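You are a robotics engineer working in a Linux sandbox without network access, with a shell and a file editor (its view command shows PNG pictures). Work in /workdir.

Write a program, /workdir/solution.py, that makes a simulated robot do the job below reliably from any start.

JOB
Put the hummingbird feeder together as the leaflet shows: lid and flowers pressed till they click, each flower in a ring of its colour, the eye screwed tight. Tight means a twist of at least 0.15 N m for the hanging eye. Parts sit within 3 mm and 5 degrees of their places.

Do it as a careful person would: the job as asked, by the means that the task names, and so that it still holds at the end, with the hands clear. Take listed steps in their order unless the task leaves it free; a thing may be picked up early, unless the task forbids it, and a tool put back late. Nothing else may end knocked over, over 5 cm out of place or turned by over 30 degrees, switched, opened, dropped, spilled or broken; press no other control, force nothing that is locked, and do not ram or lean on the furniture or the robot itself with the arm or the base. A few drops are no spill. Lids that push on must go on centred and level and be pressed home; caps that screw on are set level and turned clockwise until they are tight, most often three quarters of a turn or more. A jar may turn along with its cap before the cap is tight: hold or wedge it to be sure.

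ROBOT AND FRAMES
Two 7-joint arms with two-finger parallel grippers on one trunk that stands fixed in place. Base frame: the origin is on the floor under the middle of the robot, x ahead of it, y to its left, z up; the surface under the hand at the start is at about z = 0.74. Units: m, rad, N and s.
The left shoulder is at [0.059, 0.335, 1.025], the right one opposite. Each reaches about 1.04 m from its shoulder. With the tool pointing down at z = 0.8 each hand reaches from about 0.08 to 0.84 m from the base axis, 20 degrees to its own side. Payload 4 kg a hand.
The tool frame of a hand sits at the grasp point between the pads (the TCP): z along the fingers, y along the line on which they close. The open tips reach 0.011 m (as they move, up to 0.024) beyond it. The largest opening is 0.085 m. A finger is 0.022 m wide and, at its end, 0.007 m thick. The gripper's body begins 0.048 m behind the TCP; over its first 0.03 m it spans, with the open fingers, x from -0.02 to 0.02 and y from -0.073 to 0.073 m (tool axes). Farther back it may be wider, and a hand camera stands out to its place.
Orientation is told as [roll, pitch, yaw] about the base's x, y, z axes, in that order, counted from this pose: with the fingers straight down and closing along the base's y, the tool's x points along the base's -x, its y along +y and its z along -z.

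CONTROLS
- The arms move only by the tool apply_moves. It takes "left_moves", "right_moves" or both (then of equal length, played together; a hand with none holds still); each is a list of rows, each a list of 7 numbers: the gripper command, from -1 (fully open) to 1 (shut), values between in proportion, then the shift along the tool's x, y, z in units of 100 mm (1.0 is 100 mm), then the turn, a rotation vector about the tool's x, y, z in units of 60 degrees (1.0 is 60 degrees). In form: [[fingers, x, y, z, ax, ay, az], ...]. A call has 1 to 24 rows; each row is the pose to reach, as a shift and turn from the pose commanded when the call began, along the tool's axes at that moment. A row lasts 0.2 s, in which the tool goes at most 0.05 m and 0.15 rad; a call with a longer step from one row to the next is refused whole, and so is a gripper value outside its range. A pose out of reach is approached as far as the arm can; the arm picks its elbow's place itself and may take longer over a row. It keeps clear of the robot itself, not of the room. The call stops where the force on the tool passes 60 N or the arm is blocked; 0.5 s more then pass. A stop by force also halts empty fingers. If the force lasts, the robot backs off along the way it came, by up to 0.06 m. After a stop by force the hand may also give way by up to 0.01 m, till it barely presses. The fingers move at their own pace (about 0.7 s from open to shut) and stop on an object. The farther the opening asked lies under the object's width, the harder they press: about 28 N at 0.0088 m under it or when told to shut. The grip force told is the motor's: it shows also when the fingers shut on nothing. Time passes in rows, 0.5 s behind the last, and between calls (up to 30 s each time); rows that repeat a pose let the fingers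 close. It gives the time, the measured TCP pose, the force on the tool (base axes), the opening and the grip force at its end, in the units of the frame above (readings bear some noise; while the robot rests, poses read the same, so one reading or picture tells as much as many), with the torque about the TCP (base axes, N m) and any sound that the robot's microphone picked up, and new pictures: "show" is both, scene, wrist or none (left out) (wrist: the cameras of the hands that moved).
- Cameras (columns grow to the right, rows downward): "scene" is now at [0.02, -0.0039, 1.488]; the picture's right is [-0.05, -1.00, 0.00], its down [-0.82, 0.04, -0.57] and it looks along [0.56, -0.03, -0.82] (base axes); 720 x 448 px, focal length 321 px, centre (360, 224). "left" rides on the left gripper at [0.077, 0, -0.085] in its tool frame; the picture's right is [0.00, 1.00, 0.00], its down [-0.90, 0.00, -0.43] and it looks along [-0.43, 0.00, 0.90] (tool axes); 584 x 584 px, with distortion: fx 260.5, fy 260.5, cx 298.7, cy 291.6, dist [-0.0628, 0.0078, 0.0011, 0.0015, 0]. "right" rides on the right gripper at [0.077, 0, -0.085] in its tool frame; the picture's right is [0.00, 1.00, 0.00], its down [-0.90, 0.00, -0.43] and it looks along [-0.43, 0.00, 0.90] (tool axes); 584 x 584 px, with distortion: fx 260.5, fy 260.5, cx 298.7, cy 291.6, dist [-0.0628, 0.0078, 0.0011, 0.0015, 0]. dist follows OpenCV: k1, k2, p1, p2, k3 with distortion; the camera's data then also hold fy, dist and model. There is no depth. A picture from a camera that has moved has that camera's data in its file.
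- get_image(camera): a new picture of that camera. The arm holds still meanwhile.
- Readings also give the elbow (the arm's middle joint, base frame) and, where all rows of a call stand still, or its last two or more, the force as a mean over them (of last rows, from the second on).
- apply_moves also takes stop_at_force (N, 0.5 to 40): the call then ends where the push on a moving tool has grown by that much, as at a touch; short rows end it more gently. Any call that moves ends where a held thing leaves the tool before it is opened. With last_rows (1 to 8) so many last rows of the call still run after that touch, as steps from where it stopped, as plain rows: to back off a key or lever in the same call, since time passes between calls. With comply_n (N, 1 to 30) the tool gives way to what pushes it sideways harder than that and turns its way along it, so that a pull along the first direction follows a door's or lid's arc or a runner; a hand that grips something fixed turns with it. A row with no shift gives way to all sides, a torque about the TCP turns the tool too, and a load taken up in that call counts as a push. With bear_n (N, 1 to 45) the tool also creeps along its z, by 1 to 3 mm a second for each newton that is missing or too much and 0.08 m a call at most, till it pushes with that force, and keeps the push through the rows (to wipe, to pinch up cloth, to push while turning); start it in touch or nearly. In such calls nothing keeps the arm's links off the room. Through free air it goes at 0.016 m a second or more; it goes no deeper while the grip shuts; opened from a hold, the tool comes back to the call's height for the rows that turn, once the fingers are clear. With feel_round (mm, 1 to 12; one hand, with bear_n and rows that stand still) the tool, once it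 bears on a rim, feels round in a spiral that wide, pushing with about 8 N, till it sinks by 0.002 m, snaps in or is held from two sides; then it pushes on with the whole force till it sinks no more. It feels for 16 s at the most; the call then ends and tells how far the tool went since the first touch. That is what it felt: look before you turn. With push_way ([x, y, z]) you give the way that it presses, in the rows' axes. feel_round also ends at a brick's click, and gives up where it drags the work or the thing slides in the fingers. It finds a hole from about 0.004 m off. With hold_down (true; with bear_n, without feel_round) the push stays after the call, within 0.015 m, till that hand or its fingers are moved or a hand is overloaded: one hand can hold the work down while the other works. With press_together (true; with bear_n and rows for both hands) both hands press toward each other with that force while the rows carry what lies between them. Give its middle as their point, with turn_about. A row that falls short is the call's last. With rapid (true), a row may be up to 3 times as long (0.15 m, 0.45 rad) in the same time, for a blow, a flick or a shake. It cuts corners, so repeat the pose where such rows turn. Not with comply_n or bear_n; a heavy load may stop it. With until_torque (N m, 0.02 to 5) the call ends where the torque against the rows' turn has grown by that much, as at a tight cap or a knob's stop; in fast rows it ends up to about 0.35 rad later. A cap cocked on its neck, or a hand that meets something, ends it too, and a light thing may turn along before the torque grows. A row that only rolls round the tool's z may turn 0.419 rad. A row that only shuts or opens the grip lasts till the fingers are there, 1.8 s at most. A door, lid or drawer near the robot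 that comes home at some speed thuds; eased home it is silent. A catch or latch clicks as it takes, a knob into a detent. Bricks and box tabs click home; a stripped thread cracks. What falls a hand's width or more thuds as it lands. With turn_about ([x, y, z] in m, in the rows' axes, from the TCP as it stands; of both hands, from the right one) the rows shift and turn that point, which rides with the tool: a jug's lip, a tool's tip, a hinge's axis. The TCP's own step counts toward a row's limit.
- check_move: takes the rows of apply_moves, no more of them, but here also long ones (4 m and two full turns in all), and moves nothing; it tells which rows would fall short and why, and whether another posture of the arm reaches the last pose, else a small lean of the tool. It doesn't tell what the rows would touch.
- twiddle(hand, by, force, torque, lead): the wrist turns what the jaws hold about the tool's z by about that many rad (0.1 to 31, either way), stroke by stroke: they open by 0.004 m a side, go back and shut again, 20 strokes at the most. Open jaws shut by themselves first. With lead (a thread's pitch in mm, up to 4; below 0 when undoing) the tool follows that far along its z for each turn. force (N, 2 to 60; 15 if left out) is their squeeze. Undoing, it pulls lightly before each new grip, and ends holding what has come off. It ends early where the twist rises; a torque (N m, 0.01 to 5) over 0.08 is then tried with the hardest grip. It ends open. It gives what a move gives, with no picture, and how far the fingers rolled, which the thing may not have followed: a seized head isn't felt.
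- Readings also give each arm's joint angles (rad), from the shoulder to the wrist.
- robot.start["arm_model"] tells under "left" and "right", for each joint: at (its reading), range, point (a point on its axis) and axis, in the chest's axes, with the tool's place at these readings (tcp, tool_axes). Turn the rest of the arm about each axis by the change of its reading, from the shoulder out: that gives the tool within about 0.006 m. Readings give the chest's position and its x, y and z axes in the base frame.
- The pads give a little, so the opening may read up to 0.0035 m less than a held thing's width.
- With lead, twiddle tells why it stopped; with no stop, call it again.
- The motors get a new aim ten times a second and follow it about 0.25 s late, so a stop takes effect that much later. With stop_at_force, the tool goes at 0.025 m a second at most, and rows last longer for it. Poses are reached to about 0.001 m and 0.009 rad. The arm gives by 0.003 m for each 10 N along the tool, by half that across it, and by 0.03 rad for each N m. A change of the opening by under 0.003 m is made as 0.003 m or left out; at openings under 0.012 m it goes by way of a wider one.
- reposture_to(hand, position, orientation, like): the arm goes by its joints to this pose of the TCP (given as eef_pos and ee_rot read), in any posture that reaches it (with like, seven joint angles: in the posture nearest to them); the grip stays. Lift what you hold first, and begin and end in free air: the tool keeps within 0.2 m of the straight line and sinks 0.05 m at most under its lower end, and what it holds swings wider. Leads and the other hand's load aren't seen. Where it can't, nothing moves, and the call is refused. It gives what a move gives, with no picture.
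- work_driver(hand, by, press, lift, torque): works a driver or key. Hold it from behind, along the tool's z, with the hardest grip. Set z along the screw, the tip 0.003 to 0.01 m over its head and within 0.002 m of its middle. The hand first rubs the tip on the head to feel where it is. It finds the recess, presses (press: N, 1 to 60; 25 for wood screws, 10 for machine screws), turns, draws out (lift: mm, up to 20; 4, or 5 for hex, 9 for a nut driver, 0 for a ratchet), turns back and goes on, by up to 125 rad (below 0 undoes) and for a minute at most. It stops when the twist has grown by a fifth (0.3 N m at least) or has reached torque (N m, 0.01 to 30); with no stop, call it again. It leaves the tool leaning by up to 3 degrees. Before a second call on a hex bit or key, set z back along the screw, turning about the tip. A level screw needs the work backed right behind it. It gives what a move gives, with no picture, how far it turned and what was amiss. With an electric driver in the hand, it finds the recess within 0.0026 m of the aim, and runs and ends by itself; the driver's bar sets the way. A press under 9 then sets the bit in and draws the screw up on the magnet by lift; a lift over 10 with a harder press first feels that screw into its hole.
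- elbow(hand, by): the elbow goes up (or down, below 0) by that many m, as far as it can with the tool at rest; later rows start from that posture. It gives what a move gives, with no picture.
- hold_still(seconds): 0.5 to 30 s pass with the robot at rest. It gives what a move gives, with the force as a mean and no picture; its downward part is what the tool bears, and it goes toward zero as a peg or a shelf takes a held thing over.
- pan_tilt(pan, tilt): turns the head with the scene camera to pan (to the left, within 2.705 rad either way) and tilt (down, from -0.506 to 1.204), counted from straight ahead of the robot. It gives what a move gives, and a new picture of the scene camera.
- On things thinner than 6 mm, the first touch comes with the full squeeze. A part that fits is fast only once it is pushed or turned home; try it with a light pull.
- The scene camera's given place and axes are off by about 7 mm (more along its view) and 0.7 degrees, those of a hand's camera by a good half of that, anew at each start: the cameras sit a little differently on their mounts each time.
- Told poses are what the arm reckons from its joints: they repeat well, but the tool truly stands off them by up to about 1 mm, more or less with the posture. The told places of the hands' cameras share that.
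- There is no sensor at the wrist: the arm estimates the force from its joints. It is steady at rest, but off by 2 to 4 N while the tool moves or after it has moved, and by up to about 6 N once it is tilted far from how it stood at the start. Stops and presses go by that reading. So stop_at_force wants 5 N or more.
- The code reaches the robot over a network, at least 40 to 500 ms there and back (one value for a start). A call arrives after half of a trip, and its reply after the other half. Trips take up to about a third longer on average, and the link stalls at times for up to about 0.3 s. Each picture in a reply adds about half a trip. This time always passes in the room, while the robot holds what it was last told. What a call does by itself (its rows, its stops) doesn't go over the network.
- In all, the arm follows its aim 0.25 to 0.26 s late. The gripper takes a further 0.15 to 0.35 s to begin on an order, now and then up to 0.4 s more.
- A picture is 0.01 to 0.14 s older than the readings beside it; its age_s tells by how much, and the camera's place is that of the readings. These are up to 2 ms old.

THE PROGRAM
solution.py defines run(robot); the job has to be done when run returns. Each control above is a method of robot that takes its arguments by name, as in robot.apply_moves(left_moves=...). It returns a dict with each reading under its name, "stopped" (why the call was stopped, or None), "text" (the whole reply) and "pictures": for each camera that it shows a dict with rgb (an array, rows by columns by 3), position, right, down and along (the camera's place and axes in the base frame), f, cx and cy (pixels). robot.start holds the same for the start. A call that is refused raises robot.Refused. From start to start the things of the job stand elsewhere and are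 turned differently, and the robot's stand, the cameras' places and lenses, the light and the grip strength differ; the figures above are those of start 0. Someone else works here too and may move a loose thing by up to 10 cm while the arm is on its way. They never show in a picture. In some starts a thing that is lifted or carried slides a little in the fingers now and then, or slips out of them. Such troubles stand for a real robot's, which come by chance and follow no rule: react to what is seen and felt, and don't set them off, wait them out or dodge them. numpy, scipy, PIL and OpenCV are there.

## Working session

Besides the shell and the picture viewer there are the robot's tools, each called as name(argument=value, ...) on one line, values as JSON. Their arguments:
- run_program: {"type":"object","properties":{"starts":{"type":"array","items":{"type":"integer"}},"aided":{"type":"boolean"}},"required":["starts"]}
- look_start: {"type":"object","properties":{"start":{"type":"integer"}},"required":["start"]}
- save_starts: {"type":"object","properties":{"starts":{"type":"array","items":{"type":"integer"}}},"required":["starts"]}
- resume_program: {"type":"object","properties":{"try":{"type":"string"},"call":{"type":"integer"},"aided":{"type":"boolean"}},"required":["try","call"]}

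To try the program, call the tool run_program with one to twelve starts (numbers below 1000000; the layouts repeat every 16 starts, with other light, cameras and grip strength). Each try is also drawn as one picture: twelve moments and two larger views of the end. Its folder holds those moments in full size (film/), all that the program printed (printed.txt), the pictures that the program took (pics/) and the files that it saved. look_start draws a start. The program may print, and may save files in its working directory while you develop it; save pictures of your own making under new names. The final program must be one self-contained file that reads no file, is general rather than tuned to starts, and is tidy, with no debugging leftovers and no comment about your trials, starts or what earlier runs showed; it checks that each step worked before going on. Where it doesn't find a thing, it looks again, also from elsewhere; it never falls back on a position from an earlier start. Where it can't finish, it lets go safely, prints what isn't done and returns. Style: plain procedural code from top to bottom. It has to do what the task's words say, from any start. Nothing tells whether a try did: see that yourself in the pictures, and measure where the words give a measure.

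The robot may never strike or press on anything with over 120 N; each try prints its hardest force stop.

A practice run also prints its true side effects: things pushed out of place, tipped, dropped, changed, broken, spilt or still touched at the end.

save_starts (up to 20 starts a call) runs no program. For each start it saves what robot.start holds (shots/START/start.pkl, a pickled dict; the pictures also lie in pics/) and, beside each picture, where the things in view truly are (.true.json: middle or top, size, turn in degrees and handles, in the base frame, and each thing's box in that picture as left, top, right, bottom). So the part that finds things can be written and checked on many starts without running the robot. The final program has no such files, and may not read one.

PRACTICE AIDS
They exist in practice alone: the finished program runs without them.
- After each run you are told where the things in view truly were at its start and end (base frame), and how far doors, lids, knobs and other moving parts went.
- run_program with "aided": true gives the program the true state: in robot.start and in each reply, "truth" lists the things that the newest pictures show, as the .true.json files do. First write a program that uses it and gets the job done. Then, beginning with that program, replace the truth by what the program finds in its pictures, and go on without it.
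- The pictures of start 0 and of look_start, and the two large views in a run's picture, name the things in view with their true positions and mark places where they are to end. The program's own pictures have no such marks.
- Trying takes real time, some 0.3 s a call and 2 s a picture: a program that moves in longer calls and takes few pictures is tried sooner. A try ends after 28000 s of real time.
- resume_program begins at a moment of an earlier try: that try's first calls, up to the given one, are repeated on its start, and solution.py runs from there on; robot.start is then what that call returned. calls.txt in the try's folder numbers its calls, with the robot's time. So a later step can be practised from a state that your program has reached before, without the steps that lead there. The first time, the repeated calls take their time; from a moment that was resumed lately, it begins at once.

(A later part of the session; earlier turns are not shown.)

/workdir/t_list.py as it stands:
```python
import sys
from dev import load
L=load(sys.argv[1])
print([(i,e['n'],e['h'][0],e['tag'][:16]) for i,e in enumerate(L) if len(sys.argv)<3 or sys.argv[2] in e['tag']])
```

```bash
cd /workdir && cat src/70_handling.py src/80_steps.py
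```

```text
# ---------------------------------------------------------------- handling

def descend(hand, tool, force=7, beyond=0.0):
    """Goes down gently to the pose, or so far beyond it, and stops at a touch. Returns how far above the pose the
    tool then is. A brush from the side also stops the tool, so it goes on for as long as it gets any farther."""
    while True:
        before = pose_of(hand)[2, 3]
        stopped = move(hand, shifted(tool, -beyond * UP), step=0.005, stop_at_force=force)
        above = pose_of(hand)[2, 3] - tool[2, 3]
        if not stopped or above < 0.002 or before - pose_of(hand)[2, 3] < 0.001:
            return above


def shut_on(hand, kind, grip):
    """Shuts the fingers on a part, and checks that they have it."""
    set_opening(hand, 0)
    if not (0.4 * grip.width if grip.rough else grip.width - 0.005) < width_of(hand) < grip.width + 0.003:
        set_opening(hand, grip.width + GAPE)
        raise Trouble(f"the {hand} hand didn't get the {kind}")
    bot.held[hand] = SimpleNamespace(kind=kind, pose=inv(grip.pose), width=width_of(hand), tilt=grip.tilt)


def let_go(hand):
    bot.held[hand] = None
    set_opening(hand, width_of(hand) + RELEASE)


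def look_again(hand, thing):
    """A last look at a part from just above, since it may have been moved."""
    views, leeway = [look(hand)], np.array([0.003, 0.003, 0, 0, 0, 0])
    if thing.kind not in FLOWERS and PARTS[thing.kind].mark and tilt_of(thing.pose) < 0.5:
        pose = measure_round(views, thing.kind, thing.pose, 3 * leeway)
    else:
        evidence = evidence_of(views, thing.kind, middle_of(thing.kind, thing.pose), 0.0005)
        pose, score = refined(evidence, thing.kind, thing.pose, leeway)
        pose = pose if score > 0.6 else None
    if pose is None or apart(pose, thing.pose) > 0.006:
        raise Trouble(f"the {thing.kind} is no longer where it was")
    thing.pose = pose


def take_hold(thing, grip):
    hand, opening = grip.hand, grip.width + GAPE
    bot.missed.append(thing.pose)
    travel(hand, *way_to(None, thing.pose @ grip.pose))
    set_opening(hand, opening)
    go(hand, shifted(thing.pose @ grip.pose, 0.06 * UP))
    if not grip.rough:
        look_again(hand, thing)
    tool = thing.pose @ grip.pose
    go(hand, shifted(tool, 0.04 * UP), tolerance=0.0006)
    above = descend(hand, tool)
    if above > 0.003:
        bot.bounds.append(apply(pose_of(hand), box_points(hand_boxes(opening)[[0, 3]], 2).reshape(-1, 3)))
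        raise Trouble(f"the {hand} hand met something beside the {thing.kind}")
    grip.pose = inv(thing.pose) @ shifted(tool, above * UP)
    shut_on(hand, thing.kind, grip)
    bot.missed.pop()
    forget(thing)


def pass_on(giver, offer, grip):
    """The other hand takes the part over in the air."""
    taker, held = OTHER[giver], bot.held[giver]
    offering, taking = offer @ inv(held.pose), offer @ grip
    travel(giver, drawn_back(offering), offering)
    travel(taker, drawn_back(taking), taking, alone=False)
    set_opening(taker, PARTS[held.kind].width + GAPE + 0.004)
    go(giver, offering, tolerance=0.0007)
    try:
        go(taker, shifted(taking, 0.035 * offer[:3, 2]), tolerance=0.0007)
        go(taker, taking, step=0.005, stop_at_force=8)
        shut_on(taker, held.kind, grip_option(0, taker, grip, PARTS[held.kind].width))
        let_go(giver)
    finally:
        empty = giver if bot.held[taker] else taker
        move(empty, drawn_back(pose_of(empty)))
        park(empty)


def fetch(thing):
    """Takes a part by its upper end, and returns the hand that has it. One that lies on its side or on its head is
    picked up by its foot and passed on. One that lies awkwardly is only moved, to be taken from its new place."""
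    part, onward = PARTS[thing.kind], seat_costs(thing.kind)
    by_foot = part.rests[min(part.rests, key=lambda rest: abs(np.radians(rest) - tilt_of(thing.pose)))]
    options = foot_grips(thing, *by_foot, onward) if by_foot else top_grips(thing, onward)
    if thing.kind not in LARGE:
        options += rough_grips(thing, min(onward.values()) + 15 - 8 * misses_at(thing) - 25 * lies_on_feeder(thing))
    grip = easiest_grip(thing, options)
    take_hold(thing, grip)
    go(grip.hand, shifted(pose_of(grip.hand), 0.03 * UP), step=0.01)
    rise(grip.hand)
    if grip.rough:
        raise Trouble(f"the {thing.kind} lay awkwardly")
    if not by_foot:
        return grip.hand
    pass_on(grip.hand, *plan_pass(grip.hand, onward))
    if thing.kind == "moat" and grip.tilt < 2:
        raise Trouble("the moat lay on its side, so it isn't known which way up it is")
    return OTHER[grip.hand]


def measure_hold(hand, view):
    """Corrects where the held part sits in the fingers, and for the perch also how it is turned."""
    held, tool = bot.held[hand], pose_of(hand)
    pose, mark = tool @ held.pose, PARTS[held.kind].mark
    if mark:
        expected = apply(pose, mark[0] * UP)
        centre, clarity = round_centre(unmasked(view), expected, *mark[1:], 0.007)
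        if clarity > 0.45:
            pose = shifted(pose, centre - expected)
    if held.kind == "perch":
        turn, clarity = spokes(unmasked(view), pose)
        if clarity > 0.3:
            pose = pose @ frame(rotvec=wrapped(turn, THIRD) * UP)
    held.pose = inv(tool) @ pose
    if held.kind in FLOWERS and flower_shown([unmasked(view)], pose) != held.kind:
        raise Trouble(f"what the {hand} hand holds isn't a {held.kind}")


def nearest_seat(kind, pose):
    return min(seats_of(kind), key=lambda seat: apart(seat, pose) + 0.01 * norm(rotvec_of(inv(seat) @ pose)))


def follow_feeder(view):
    """Brings the feeder's pose up to date from a picture that may show only a part of it."""
    if bot.fitted:
        bot.ports.update({port: True for port, full in measure_feeder(view).items() if full})
    else:
        lid = shifted(measure_dish(view), PARTS["lid"].seat * UP)
        bot.feeder = lid if apart(lid, bot.feeder) > 0.005 else bot.feeder


def ways_past_feeder(hand, way, farther):
    """Ways that first take the hand's camera to where it sees the feeder past the held part, each with an extra
    cost for what stays hidden."""
    view, outline = look(hand), apply(bot.feeder, np.vstack([r * heading(ALL_ROUND) for r in (0.04, 0.055, 0.07)]))
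    least = (0.23 if bot.held[hand].kind == "lid" else 0.11) - 0.25 * (FULL_LEAN - np.arcsin(way[0][2, 0]))
    for turn, extra in product(np.arange(-1.5, 1.6, 0.5), (0, 0.05, 0.1)):
        aside = (max(least, 0) + farther + extra) * heading(turn)
        pose = camera_over(bot.feeder[:3, 3], apply(way[0], CAMERA_IN_TOOL)[2], way[0], *aside[:2])
        seen = sample(view.image, project(view, apply(pose_of(hand) @ inv(pose), outline + RING[0] * UP))[None])
        yield abs(turn) + 40 * extra + 15 * (1 - seen[..., 3].mean()), [pose] + way


def aim_at_seat(hand):
    """Carries the held part to the feeder, and measures both from there. Returns the tool's pose for the seat."""
    held = bot.held[hand]
    for farther in (0, 0.01, 0.04, 0.07):
        cost, seat = best_seat(hand, held.kind, inv(held.pose))
        if not np.isfinite(cost):
            raise Trouble(f"the {hand} hand can't reach a free seat for the {held.kind}")
        travel_easiest(hand, list(ways_past_feeder(hand, way_to(held.kind, seat @ inv(held.pose)), farther)))
        view = look(hand)
        measure_hold(hand, view)
        if tried(follow_feeder, view) and seats_of(held.kind) and apart(nearest_seat(held.kind, seat), seat) < 0.015:
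            return nearest_seat(held.kind, seat) @ inv(held.pose)
    raise Trouble("the feeder can't be measured")


def lower(hand, tool):
    """Lowers the held part over the rod or into its port until it touches. Returns how far above its seat it is."""
    part = PARTS[bot.held[hand].kind]
    entry = shifted(tool, (part.entry + 0.007) * UP)
    go(hand, shifted(tool, (ROD_TOP + 0.02 - TABLE - part.seat) * UP))
    if descend(hand, entry) < 0.002:
        go(hand, entry, tolerance=0.0003)
    return descend(hand, tool, beyond=0.008)


def feel_for_hole(hand, tool):
    """Feels round until the held part slips on. Returns the tool's pose for the seat, as corrected by that."""
    rest(hand, 4, bear_n=8, feel_round=4, push_way=(-pose_of(hand)[2, :3]).tolist())
    bot.aim[hand] = pose_of(hand)
    return shifted(tool, (pose_of(hand) - tool)[:3, 3] * [1, 1, 0])


def put_in_seat(hand):
    """Seats the held part, presses it home if it is to click, and lets go.
    Returns where it was left, and whether it is surely home."""
    kind = bot.held[hand].kind
    part = PARTS[kind]
    for _ in range(3):
        tool = aim_at_seat(hand)
        bot.sounds = ""
        above = lower(hand, tool)
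        if -0.004 < above - part.entry < 0.01:
            tool = feel_for_hole(hand, tool)
            above = descend(hand, tool, beyond=0.008)
        if -0.006 < above < part.entry - 0.004:
            for force in (part.click, 1.6 * part.click):
                if part.click and "snap" not in bot.sounds:
                    above = descend(hand, shifted(tool, -0.006 * UP), force, beyond=0.008) - 0.006
            seat = tool @ bot.held[hand].pose
            let_go(hand)
            rise(hand)
            return seat, "snap" in bot.sounds if part.click else above < 0.0025
        rise(hand)
    raise Trouble(f"the {kind} doesn't go into its seat")


def press_home(kind, seat):
    """Presses on a part in its seat with the finger tips, astride the rod. Returns whether it ends at its height."""
    part = PARTS[kind]
    opening, around = 0.0 if kind in FLOWERS else part.width - 0.007, obstacles()
    top = np.append(seat[:2, 3], TABLE + part.seat + np.vstack(SHAPES[kind])[:, 2].max())
    options = [(hand, way_to(None, tips_on(top, bearing, 0 if kind in FLOWERS else 0.35, opening)))
               for hand, bearing in product(bot.calibrated, ALL_ROUND)]
    hand, way = min(options, key=lambda option: strain(*option, opening, around))
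    travel(hand, *way)
    set_opening(hand, opening)
    go(hand, shifted(way[1], (ROD_TOP + 0.01 - top[2]) * UP), tolerance=0.0005)
    above = descend(hand, way[1], beyond=0.008)
    if part.click and -0.006 < above < 0.01:
        above = descend(hand, shifted(way[1], -0.008 * UP), 1.6 * part.click, beyond=0.008) - 0.008
    rise(hand)
    return abs(above) < 0.003


def pinch_and_move(point, width, bearings, shifts):
    """Pinches a thin piece of the feeder, with the finger tips at the point or on what lies just under it.
    Then takes it through the shifts, each a motion in the base frame, and lets go."""
    opening, around = width + GAPE, obstacles()
    options = [(hand, way_to(None, tips_on(point, bearing, 0, width))) for hand, bearing in product(HANDS, bearings)]
    hand, way = min(options, key=lambda option: strain(*option, opening, around))
    travel(hand, *way)
    set_opening(hand, opening)
    go(hand, shifted(way[1], 0.02 * UP), tolerance=0.0006)
    above = descend(hand, way[1], 5)
    if above > 0.003:
        raise Trouble(f"the {hand} hand met something on the feeder")
    tool = shifted(way[1], (max(above, 0) + 0.0005) * UP)
    go(hand, tool)
    set_opening(hand, 0)
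    if abs(width_of(hand) - width) < 0.004:
        for shift in shifts:
            move(hand, shift @ tool, step=0.005, stop_at_force=10)
    let_go(hand)
    rise(hand)


def shift_feeder(bearing):
    """Takes the feeder by the tip of its rod, and sets it down a little farther along that bearing."""
    look_at_feeder()
    lift, step = 0.004 * UP, ROOM * heading(bearing)
    pinch_and_move(np.append(bot.feeder[:2, 3], ROD_TOP - 0.008), 0.007, ALL_ROUND,
                   [frame(lift), frame(lift + step), frame(step)])
    bot.feeder = shifted(bot.feeder, step)


def straighten_perch():
    """Turns the perch by a spoke until its spokes lie midway between the flowers."""
    for _ in range(3):
        if abs(bot.askew) > np.radians(2):
            bearings = bearing_of(bot.feeder[:3, 0]) + SIXTH / 2 + bot.askew + THIRD * np.arange(3)
            spoke = min(bearings, key=lambda bearing: abs(wrapped(bearing - np.pi)))
            turns = np.linspace(0, -bot.askew, int(abs(bot.askew) / 0.1) + 2)[1:]
            pinch_and_move(np.append((bot.feeder[:3, 3] + 0.075 * heading(spoke))[:2], LID_TOP), 0.005,
                           (spoke, spoke + np.pi),
                           [bot.feeder @ frame(rotvec=turn * UP) @ inv(bot.feeder) for turn in turns])
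            look_at_feeder()
    if abs(bot.askew) > MOST_ASKEW:
        raise Trouble("the perch can't be turned straight")


def find_free(kind):
    """A loose part of that kind with room round it. The feeder is moved away from one that it hems in. Where none
    is found, the feeder may hide it, and is moved a little to each side in turn, first away from its last place."""
    thing = find(kind)
    if thing is None:
        if bot.fitted:
            shift_feeder(bearing_of((bot.feeder - bot.last_place)[:3, 3]) + next(bot.sides))
        raise Trouble(f"no {kind} is to be seen")
    if is_hemmed_in(thing):
        shift_feeder(bearing_of(bot.feeder[:3, 3] - middle_of(kind, thing.pose)))
        raise Trouble(f"the {kind} lay too near the feeder")
    return thing


def put_down(hand):
    """Sets the held part down on a free spot of the table, where both hands can reach it if there is room."""
    held, around = bot.held[hand], obstacles()
    radius = norm(np.vstack(SHAPES[held.kind]), axis=1).max()
    spots = [np.array([x, y, TABLE]) for x, y in product(np.arange(0.32, 0.61, 0.04), np.arange(-0.28, 0.4, 0.04))]
    spots.sort(key=lambda spot: 10 * max(radius + 0.04 - norm((around - spot)[:, :2], axis=1).min(), 0)
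               + norm(spot[:2] - [0.45, 0]))
    for spot in spots:
        poses = [resting(held.kind, spot, held.tilt, turn) for turn in ALL_ROUND]
        ways = [way_to(None, pose @ inv(held.pose)) for pose in poses]
        costs = [strain(hand, way, width_of(hand) + RELEASE, around) for way in ways]
        if min(costs) < 15:
            way = travel_easiest(hand, list(zip(costs, ways)))
            descend(hand, way[1], 6, beyond=0.005)
            let_go(hand)
            return rise(hand)
    raise Trouble(f"there is no room to put the {held.kind} down")


# ---------------------------------------------------------------- the eye

def hold_feeder(hand):
    """Presses the feeder onto the table. The fingers come in from the side, onto the heads of two flowers."""
    tops, opening, ways = ports_of(bot.feeder, 0.0235), PORT_CIRCLE - 0.007, []
    for between, turn in product((tops + np.roll(tops, 1, axis=0)) / 2, (0, -0.2, 0.2)):
        tool = tips_on(between, bearing_of(between - bot.feeder[:3, 3]) + turn, -0.9, opening)
        above = shifted(tool, 0.018 * UP)
        ways.append((8 * abs(turn), [above @ frame([0, 0, -0.13]), above, tool]))
    set_opening(hand, opening)
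    _, above, tool = travel_easiest(hand, ways, alone=False)
    go(hand, above, tolerance=0.001)
    if abs(descend(hand, tool, beyond=0.008)) > 0.005:
        raise Trouble("the fingers didn't land on the flowers")
    rest(hand, 8, bear_n=30, hold_down=True, push_way=(-tool[2, :3]).tolist())


def release_feeder(hand):
    bot.aim[hand] = pose_of(hand)
    if pose_of(hand)[2, 3] < ROD_TOP:
        move(hand, shifted(pose_of(hand), 0.03 * UP), step=0.01)
        move(hand, pose_of(hand) @ frame([0, 0, -0.13]))
    park(hand)


def roll(hand, angle, step, lead=THREAD_PITCH, **options):
    """Turns the tool about its own axis, clockwise from above, following the thread.
    Returns whether a rising twist stopped it."""
    turns = np.linspace(0, angle, int(abs(angle) / step) + 2)[1:]
    stopped = play(hand, [(lead * turn / (2 * np.pi) * UP, turn * UP) for turn in turns], **options)
    bot.aim[hand] = pose_of(hand)
    return "torque" in str(stopped)


def half_turn(hand, idle):
    """Turns the eye on by half a turn at most: briskly while it runs free, and in small steps where a twist is felt.
    Returns whether it is tight. That goes by the mean of several readings, since each one is noisy, less what the
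    arm reads while the eye runs free."""
    start, twists, felt = pose_of(hand), [], False
    for _ in range(60):
        left = np.pi / 2 - wrapped(bearing_of((inv(start) @ pose_of(hand))[:3, 0]) - np.pi / 2)
        if left < 0.04:
            break
        if felt:
            roll(hand, 0.05, 0.1)
            twists.append(twist_of(hand) - idle)
            if len(twists) >= 5 and np.mean(twists[-5:]) > TIGHT:
                return True
            felt = len(twists) < 5 or np.mean(twists[-5:]) > TIGHT / 4
        else:
            felt, twists = roll(hand, left, 0.2, until_torque=TIGHT), []
    return False


def screw_down(hand):
    """Turns the eye until it is tight, taking a new grip after each half turn."""
    start, idle = pose_of(hand), [0.0]
    for stroke in range(1, 21):
        if half_turn(hand, np.median(idle)):
            return
        idle.append(twist_of(hand))
        set_opening(hand, 0.045)
        roll(hand, -np.pi, 0.4, lead=0)
        go(hand, shifted(start, -min(stroke, 12) * THREAD_PITCH / 2 * UP), tolerance=0.0006)
        set_opening(hand, 0)
        if not 0.002 < width_of(hand) < 0.012:
            raise Trouble("the eye is no longer between the fingers")
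    raise Trouble("the eye turns without getting tight")


def fit_eye(pose):
    """Sets the eye on the rod, unless it stands there in that pose already, and screws it tight."""
    if pose is None:
        hand = fetch(find_free("eye"))
        tool = aim_at_seat(hand)
        above = lower(hand, tool)
        if not -0.006 < above < 0.014:
            raise Trouble("the eye doesn't meet the rod")
    else:
        thing, above = loose("eye", pose), 0
        grip = easiest_grip(thing, top_grips(thing, {(hand, 0): 0 for hand in HANDS}), stays=True)
        hand = grip.hand
        take_hold(thing, grip)
    try:
        hold_feeder(OTHER[hand])
        if above > 0.0005:
            descend(hand, feel_for_hole(hand, tool), beyond=0.008)
        bot.held[hand] = None
        screw_down(hand)
    finally:
        if pose is not None or not bot.held[hand]:
            let_go(hand)
        release_feeder(OTHER[hand])
    rise(hand)
    pose = find_on_feeder("eye", bot.feeder)
    if pose is None or pose[2, 3] > TABLE + PARTS["eye"].seat - 0.0025:
        raise Trouble("the eye doesn't show screwed down on the rod")
    if abs(bot.askew) > MOST_ASKEW:
        raise Trouble("the perch has turned")
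    bot.fitted.append(("eye", inv(bot.feeder) @ pose))


# ---------------------------------------------------------------- the steps

def get_ready():
    """Checks the hands' cameras on the lid: one while it lies on the table, the other once it is on the dish."""
    if not bot.calibrated:
        if not known("lid"):
            survey(wide=True)
        if not known("lid"):
            raise Trouble("no lid is to be seen")
        lid = known("lid")[0].pose
        calibrate(nearer_hand(lid[:3, 3]), lid)
        bot.bounds.append(work_area())
    elif bot.fitted and len(bot.calibrated) == 1:
        calibrate(OTHER[bot.calibrated[0]], bot.feeder)


def settle(kind, pose, home=False):
    """Makes sure that a part which shows on the feeder sits right, and counts it as fitted if so."""
    if not home and not press_home(kind, pose):
        return False
    bot.fitted.append((kind, inv(bot.feeder) @ pose))
    if kind == "perch":
        bot.askew = wrapped(bearing_of(bot.fitted[-1][1][:3, 0]) - SIXTH / 2, THIRD)
    forget(*[thing for thing in bot.things if thing.kind not in to_do()])
    return True


def fit(kind):
    """Fits the next part. After a mishap it may be on the feeder already, so that is looked at first."""
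    upset = not bot.surveyed
    if upset:
        survey()
    get_ready()
    pose = find_on_feeder(kind, bot.last_place) if upset and not known("dish") else None
    straighten_perch()
    if kind == "eye":
        return fit_eye(pose)
    if pose is not None and settle(kind, pose):
        return
    if kind == "lid" and pose is None:
        dish = find_free("dish")
        bot.feeder = shifted(dish.pose, PARTS["lid"].seat * UP)
        forget(dish)
    if kind in FLOWERS and pose is not None:
        bot.things.append(loose(kind, pose))
    seat, home = put_in_seat(fetch(find_free(kind) if pose is None or kind in FLOWERS else loose(kind, pose)))
    pose = find_on_feeder(kind, seat)
    if pose is None or not settle(kind, pose, home and apart(pose, seat) < 0.015):
        raise Trouble(f"the {kind} doesn't sit right")


def recover():
    """Gets both hands empty and into free air after something went wrong."""
    bot.surveyed = False
    bot.aim = {hand: pose_of(hand) for hand in HANDS}
    for hand in HANDS:
        rise(hand)
    for hand in HANDS:
        if bot.held[hand]:
            put_down(hand)


def withdraw():
    """Ends with empty hands that are clear of the work. A part that found no better spot is set down where it is."""
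    for hand in HANDS:
        if bot.held[hand]:
            descend(hand, shifted(pose_of(hand), (TABLE - pose_of(hand)[2, 3]) * UP), 6)
            let_go(hand)
        park(hand)


def run(robot):
    vars(bot).update(robot=robot, reply=robot.start, sounds="", held=dict.fromkeys(HANDS),
                     opening=dict.fromkeys(HANDS, FULL_OPENING), mount=dict.fromkeys(HANDS, np.eye(4)), calibrated=[],
                     surveyed=False, things=[], bounds=[], missed=[], last_place=np.eye(4),
                     sides=cycle(np.radians([0, 180, 90, 270])),
                     feeder=frame([0.5, 0, TABLE + PARTS["lid"].seat]), fitted=[], ports={}, askew=0.0)
    bot.aim = {hand: pose_of(hand) for hand in HANDS}
    assemble()


def assemble():
    mishaps = Counter()
    while to_do() and mishaps[len(bot.fitted)] < TRIES:
        kind = to_do()[0]
        if not any(bot.held.values()) and tried(fit, kind):
            print(f"The {kind} is in place.")
        else:
            mishaps[len(bot.fitted)] += 1
            tried(recover)
    for _ in range(3):
        if tried(withdraw):
            break
    print("Not done: " + ", ".join(to_do()) + "." if to_do() else "The feeder is complete.")
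```

```bash
cd /workdir && ls runs/043* -d && ls runs/043_start3 && sed -n 1,200p tail.sh && grep -n "#40[0-9]\|#41[0-9]\|#42[0-9]\|#39[0-9]" runs/043_start3/log.txt | cut -c1-200; ./tail.sh 043_start2 170 | head -50
```

```text
runs/043_start0
runs/043_start1
runs/043_start2
runs/043_start3
runs/043_start4
runs/043_start5
runs/043_start6
runs/043_start7
calls.txt
film
film.png
log.pkl
log.txt
pics
printed.txt
solution.py
state_0.pkl
state_138.pkl
state_197.pkl
state_243.pkl
state_291.pkl
state_348.pkl
state_409.pkl
state_435.pkl
state_465.pkl
state_495.pkl
state_82.pkl
trace.pkl
#!/bin/bash
# tail.sh RUN_startN [width] : the log from the first drop on, condensed
sed -n '/DROP/,$p' /workdir/runs/$1/log.txt | grep -v "match \|askew\|^  width\|  again\|FINAL\|^cpu\|  held \|  aim " | sed 's/stopped in row [0-9]* ([a-z]* hand)://; s/{.stop_at_force.: \([0-9]*\)}/f\1/; s/ F \[[^]]*\]//' | cut -c1-${2:-130}
81:    #408 829.5 apply l p [0.4992, 0.1113, 0.8171] F [-1.0, 1.0, 1.1] w 0.0076 26.2 {'stop_at_force': 7} stopped in row 20 (left hand): FORCE 
83:== #409 t=831 lid
84:    #423 873.4 apply l p [0.5966, 0.0995, 0.9944] F [-0.2, 1.0, 0.9] w 0.0851 0.0   {'heard': 'thud'}
  DROP ('lid', 'over', 0.026741940614678383, 1.4720045398226627) [ 0.4944 -0.0428  0.9212]
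Trouble: the lid slipped out of the left hand.
== #84 t=178 lid
  survey  [('dish', 0.49, -0.02), ('lid', 0.52, -0.04), ('perch', 0.37, -0.26), ('spacer', 0.5, -0.44), ('eye', 0.76, -0.27), ('spacer', 0.64, -0.11), ('moat', 0.64, -0.2
  examine True dish at [ 0.488 -0.021  0.8  ] tilt 0 turn 0
  examine False lid at [ 0.486 -0.062  0.752] tilt 0 turn 0
  survey {'wide': False} [('dish', 0.49, -0.02), ('lid', 0.52, -0.03), ('perch', 0.37, -0.26), ('spacer', 0.5, -0.44), ('eye', 0.75, -0.27), ('spacer', 0.64, -0.11), ('mo
  survey {'wide': True} [('dish', 0.49, -0.02), ('lid', 0.5, -0.03), ('perch', 0.36, -0.27), ('eye', 0.75, -0.28), ('yellow', 0.61, 0.01), ('moat', 0.64, -0.21), ('white 
  examine False lid at [ 0.525 -0.028  0.752] tilt 0 turn 0
Trouble: no lid is to be seen.
== #205 t=444 lid
  survey  [('dish', 0.49, -0.02), ('lid', 0.52, -0.03), ('perch', 0.37, -0.26), ('spacer', 0.5, -0.44), ('eye', 0.76, -0.27), ('spacer', 0.64, -0.11), ('moat', 0.64, -0.2
  examine True dish at [ 0.487 -0.021  0.8  ] tilt 0 turn 0
Trouble: too few of the lid's ports are in view.
== #245 t=530 lid
  survey  [('dish', 0.49, -0.02), ('lid', 0.52, -0.03), ('perch', 0.37, -0.26), ('eye', 0.76, -0.27), ('spacer', 0.64, -0.11), ('moat', 0.64, -0.21), ('white ', 0.59, 0.1
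  examine True dish at [ 0.487 -0.022  0.8  ] tilt 0 turn 0
Trouble: too few of the lid's ports are in view.
== #285 t=615 lid
  survey  [('dish', 0.49, -0.02), ('lid', 0.52, -0.03), ('perch', 0.37, -0.26), ('eye', 0.75, -0.27), ('spacer', 0.64, -0.11), ('moat', 0.64, -0.21), ('yellow', 0.73, 0.0
  examine True dish at [ 0.488 -0.022  0.8  ] tilt 0 turn 0
Trouble: too few of the lid's ports are in view.
== #325 t=701 lid
  survey  [('dish', 0.49, -0.01), ('lid', 0.52, -0.03), ('perch', 0.37, -0.26), ('spacer', 0.5, -0.44), ('eye', 0.76, -0.27), ('spacer', 0.64, -0.1), ('moat', 0.64, -0.21
  examine True dish at [ 0.488 -0.022  0.8  ] tilt 0 turn 0
Trouble: too few of the lid's ports are in view.
stress FAILED, Not done lid drops left 3
```

```bash
cd /workdir && sed -n 70,90p runs/043_start3/log.txt | cut -c1-220; sed -n 395,425p runs/043_start3/calls.txt | cut -c1-160; cat lastviews.py; python3 t_list.py 043_start2 2>/dev/null | sed -n 1,60p | cut -c1-100 | tail -30
```

```text
    #346 707.0 apply l p [0.5811, -0.0025, 0.9204] F [-0.1, 0.0, 0.7] w 0.034 0.1   {'heard': 'thud'}
Trouble: the lid slipped out of the left hand.
== #348 t=710 lid
  survey  [('dish', 0.51, 0.12), ('lid', 0.59, 0.01), ('perch', 0.46, -0.17), ('eye', 0.72, -0.28), ('moat', 0.67, -0.2), ('yellow', 0.62, 0.14), ('white ', 0.71, 0.11), ('white ', 0.63, 0.09), ('yellow', 0.68, 0.01), ('
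  examine True dish at [0.506 0.119 0.8  ] tilt 0 turn 0
  examine True lid at [0.589 0.003 0.768] tilt 13 turn 15
  pick left b-46 l26  0.028
  again lid at [0.589 0.003 0.768] tilt 13 turn 15
  width 0.0281
  held lid at [ 0.347 -0.041  0.894] tilt 0 turn 105 moved [-0.3 -0.7  0. ]
  aim left b45 l38 dish at [0.506 0.119 0.8  ] tilt 0 turn 0
    #408 829.5 apply l p [0.4992, 0.1113, 0.8171] F [-1.0, 1.0, 1.1] w 0.0076 26.2 {'stop_at_force': 7} stopped in row 20 (left hand): FORCE 
Trouble: the lid slipped out of the left hand.
== #409 t=831 lid
    #423 873.4 apply l p [0.5966, 0.0995, 0.9944] F [-0.2, 1.0, 0.9] w 0.0851 0.0   {'heard': 'thud'}
  survey  [('dish', 0.88, -0.55), ('lid', 0.62, 0.12), ('perch', 0.46, -0.17), ('eye', 0.72, -0.28), ('moat', 0.67, -0.2), ('yellow', 0.68, 0.01), ('spacer', 0.77, 0.13), ('yellow', 0.62, 0.28), ('white ', 0.8, 0.27)]
Trouble: the left arm finds no way there.
== #435 t=894 lid
  survey  [('dish', 0.88, 0.17), ('lid', 0.62, 0.13), ('perch', 0.46, -0.17), ('eye', 0.72, -0.28), ('moat', 0.67, -0.2), ('yellow', 0.68, 0.01), ('spacer', 0.77, 0.13), ('yellow', 0.62, 0.28), ('white ', 0.8, 0.27)]
Trouble: the left arm finds no way there.
== #465 t=959 lid
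395 810.8 s apply_moves
396 812.2 s apply_moves
397 812.3 s get_image
398 814.1 s apply_moves
399 815.7 s apply_moves
400 817.3 s apply_moves
401 818.3 s apply_moves
402 818.4 s get_image
403 820.6 s apply_moves
404 822.0 s apply_moves
405 823.0 s apply_moves
406 824.0 s apply_moves
407 824.9 s apply_moves
408 829.5 s apply_moves
409 830.9 s apply_moves
410 832.1 s apply_moves
411 841.5 s reposture_to
412 842.5 s apply_moves
413 849.6 s reposture_to
414 850.6 s apply_moves
415 850.7 s get_image
416 855.4 s reposture_to
417 856.4 s apply_moves
418 856.5 s get_image
419 862.7 s reposture_to
420 863.7 s apply_moves
421 870.4 s reposture_to
422 871.4 s apply_moves
423 873.4 s apply_moves
424 873.5 s get_image
425 876.1 s reposture_to
# lastviews.py tag nth RUN... : the two close views (slant, top) of the nth-from-last look with that tag, cropped round the feeder
import sys,cv2
from dev import *
exec(source())
ims=[]
for a in sys.argv[2:]:
    run_,n=(a.split(':')+['1'])[:2]; L=load(run_)
    idx=[i for i,e in enumerate(L) if sys.argv[1] in e['tag']]; i=idx[-2*int(n)+1]
    for e in (L[i],L[i-1]):
        v=mkview(globals(),e['pic'],e['r'],e['h'],e.get('mount'))
        u=project(v,np.append(mkview(globals(),L[i]['pic'],L[i]['r'],e['h'],e.get('mount')).pose[:2,3],0.785)); R=int(os.environ.get('R',125))
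        im=cv2.getRectSubPix(e['pic']['rgb'],(2*R,2*R),tuple(map(float,u)))[::-1,::-1,::-1]
        im=cv2.resize(im,(340,340),interpolation=cv2.INTER_CUBIC); cv2.putText(im,f"{run_} {i}",(3,332),0,0.5,(255,255,0),1); ims.append(im)
while len(ims)%4: ims.append(ims[0]*0)
cv2.imwrite('pics/a.png',np.vstack([np.hstack(ims[i:i+4]) for i in range(0,len(ims),4)]))
[(0, 5, 'r', 'survey'), (1, 8, 'r', 'survey'), (2, 13, 'l', 'survey'), (3, 16, 'l', 'survey'), (4, 1
```

View /workdir/runs/043_start3/film.png

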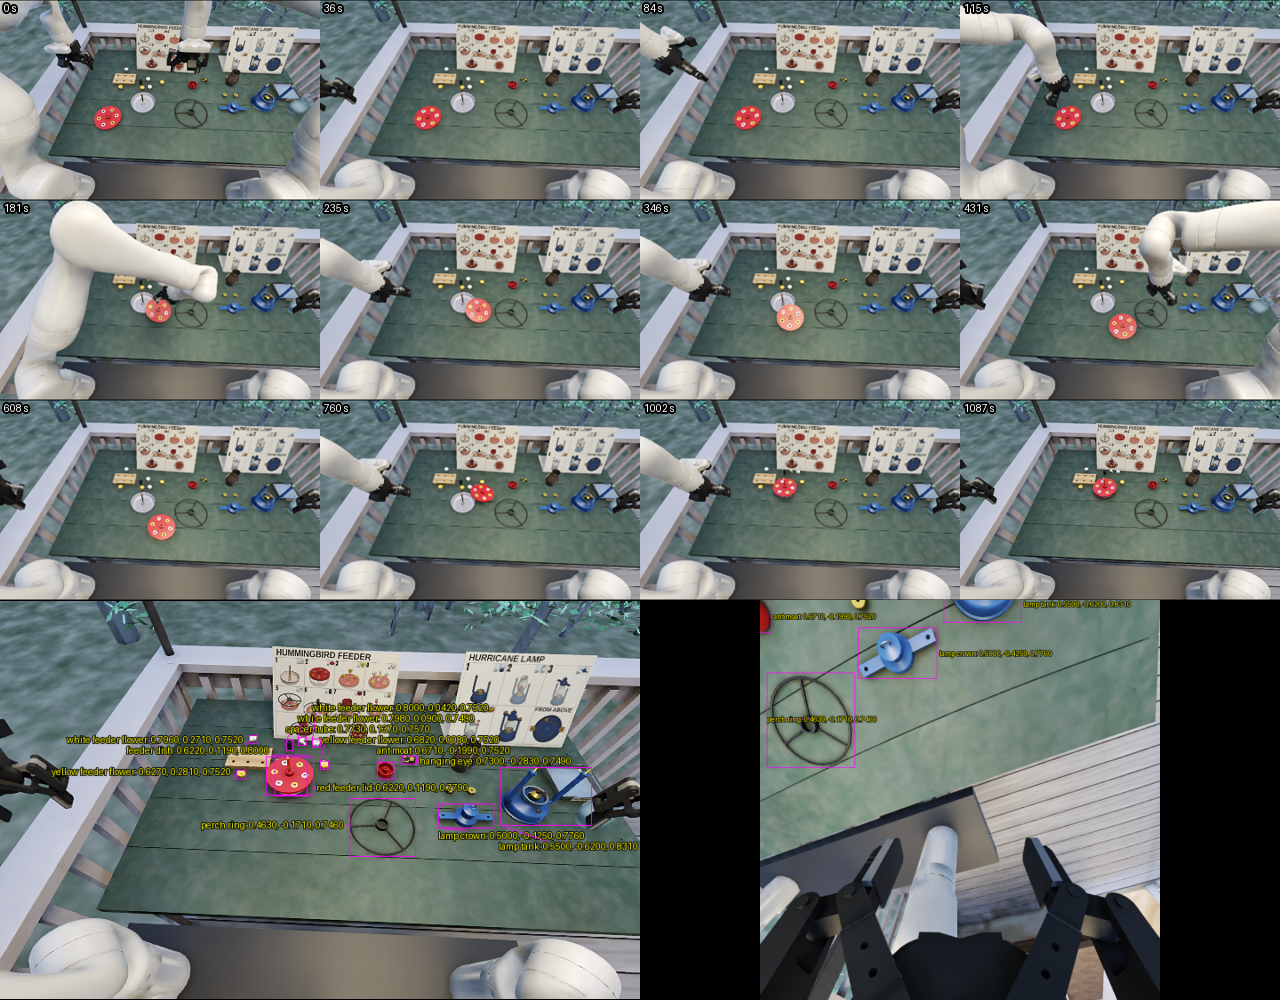

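```bash
cd /workdir && python3 lastviews.py examine 043_start2 043_start6 043_start4 && ./tail.sh 043_start6 150 | head -14;  ./tail.sh 043_start4 150 | head -40
```

```text
  DROP ('lid', 'over', 0.04136800709351521, 0.5669560012160186) [0.4974 0.1247 0.9191]
Trouble: the lid slipped out of the left hand.
== #88 t=190 lid
  survey  [('dish', 0.46, 0.14), ('lid', 0.49, 0.12), ('perch', 0.51, -0.08), ('spacer', 0.74, 0.09), ('moat', 0.76, -0.2), ('white ', 0.69, 0.2), ('y
  examine True dish at [0.466 0.144 0.8  ] tilt 0 turn 0
Trouble: too few of the lid's ports are in view.
== #123 t=274 lid
  survey  [('dish', 0.46, 0.14), ('lid', 0.5, 0.12), ('perch', 0.51, -0.08), ('moat', 0.76, -0.2), ('white ', 0.69, 0.2), ('yellow', 0.77, 0.19), ('wh
  examine True dish at [0.466 0.144 0.8  ] tilt 0 turn 0
Trouble: too few of the lid's ports are in view.
== #157 t=353 lid
  survey  [('dish', 0.46, 0.14), ('lid', 0.49, 0.12), ('perch', 0.51, -0.08), ('spacer', 0.74, 0.09), ('moat', 0.76, -0.2), ('white ', 0.69, 0.2), ('y
  examine True dish at [0.466 0.144 0.8  ] tilt 0 turn 0
Trouble: too few of the lid's ports are in view.
  DROP ('lid', 'over', 0.1821414587269057, -1.1452959011041428) [ 0.3093 -0.0566  0.9196]
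    #83 218.5 apply l p [0.3096, -0.0569, 0.9197] w 0.0343 0.0   {'heard': 'thud'}
Trouble: the lid slipped out of the left hand.
== #85 t=222 lid
  survey  [('dish', 0.5, -0.03), ('lid', 0.32, -0.06), ('perch', 0.56, -0.29), ('white ', 0.78, -0.08), ('eye', 0.68, -0.1), ('spacer', 0.77, -0.41), 
  examine True dish at [ 0.499 -0.031  0.8  ] tilt 0 turn 0
  examine True lid at [ 0.318 -0.055  0.752] tilt 0 turn 15
  pick left b-135 l38  0.028
     CARRY FAILED left False [ 0.3254 -0.0467  0.9203] [0.4181 0.185  0.92  ] b-135 l38 b15 l38 [0.079, 0.731, -0.737, 1.693, -0.258, 0.953, 1.829]
      REFUSED reposture_to it found no way there; nothing moved {'position': [0.42, 0.18, 1.0], 'like': [-0.39, 0.33, -1.54, 2.22, 1.17, 1.16, -2.05]}
     CARRY FAILED left False [ 0.3256 -0.0468  1.0005] [ 0.3268 -0.1912  0.92  ] b-135 l38 b15 l38 [0.052, 0.614, -0.778, 1.585, -0.288, 1.145, 1.749]
      REFUSED reposture_to it found no way there; nothing moved {'position': [0.33, -0.19, 1.0], 'like': [1.07, 0.85, -0.8, 1.14, 1.17, 1.71, -2.09]} 
  DROP ('lid', 'over', 0.18462299180927527, 0.8580169620825058) [ 0.5892 -0.1897  0.92  ]
    #140 355.8 apply l p [0.5895, -0.1899, 0.9205] w 0.0343 0.1   {'heard': 'thud'}
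Trouble: the lid slipped out of the left hand.
== #142 t=359 lid
  survey  [('dish', 0.5, -0.03), ('lid', 0.6, -0.19), ('perch', 0.56, -0.29), ('white ', 0.78, -0.07), ('eye', 0.68, -0.1), ('spacer', 0.78, -0.41), (
  examine True dish at [ 0.499 -0.031  0.8  ] tilt 0 turn 0
  examine True lid at [ 0.597 -0.189  0.756] tilt 3 turn 45
  pick left b-12 l38  0.028
  DROP ('lid', 'over', 0.1859803633617331, -1.3016708661091907) [0.6448 0.07   0.9191]
    #196 491.3 apply l p [0.6444, 0.0701, 0.9189] w 0.0343 0.0   {'heard': 'thud'}
Trouble: the lid slipped out of the left hand.
== #198 t=495 lid
  survey  [('dish', 0.5, -0.03), ('lid', 0.71, 0.11), ('perch', 0.56, -0.29), ('white ', 0.78, -0.07), ('eye', 0.68, -0.1), ('spacer', 0.77, -0.41), (
  examine True dish at [ 0.499 -0.031  0.8  ] tilt 0 turn 0
  examine True lid at [0.699 0.116 0.771] tilt 2 turn 74
  pick left b13 l36  0.028
  DROP ('lid', 'over', 0.19794210831358577, 1.4149333346295094) [ 0.2935 -0.0637  0.9191]
Trouble: the lid slipped out of the left hand.
== #254 t=627 lid
  survey  [('dish', 0.5, -0.03), ('lid', 0.3, -0.06), ('perch', 0.56, -0.29), ('eye', 0.68, -0.1), ('white ', 0.78, -0.07), ('spacer', 0.77, -0.41), (
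  examine True dish at [ 0.5   -0.031  0.8  ] tilt 0 turn 0
  examine True lid at [ 0.304 -0.061  0.752] tilt 0 turn 75
  pick left b-135 l38  0.028
     CARRY FAILED left False [ 0.3118 -0.0531  0.9202] [0.4183 0.185  0.92  ] b-135 l38 b15 l38 [0.096, 0.717, -0.745, 1.721, -0.262, 0.923, 1.815]
      REFUSED reposture_to it found no way there; nothing moved {'position': [0.42, 0.18, 1.0], 'like': [-0.39, 0.33, -1.54, 2.22, 1.17, 1.15, -2.05]}
     CARRY FAILED left False [ 0.3107 -0.0529  1.0004] [ 0.327  -0.1912  0.92  ] b-135 l38 b15 l38 [0.068, 0.597, -0.789, 1.614, -0.293, 1.115, 1.735]
      REFUSED reposture_to it found no way there; nothing moved {'position': [0.33, -0.19, 1.0], 'like': [1.07, 0.85, -0.8, 1.14, 1.17, 1.71, -2.08]} 
    #311 766.2 apply l p [0.4911, -0.0326, 0.8058] w 0.0279 22.6 f7  FORCE 
```

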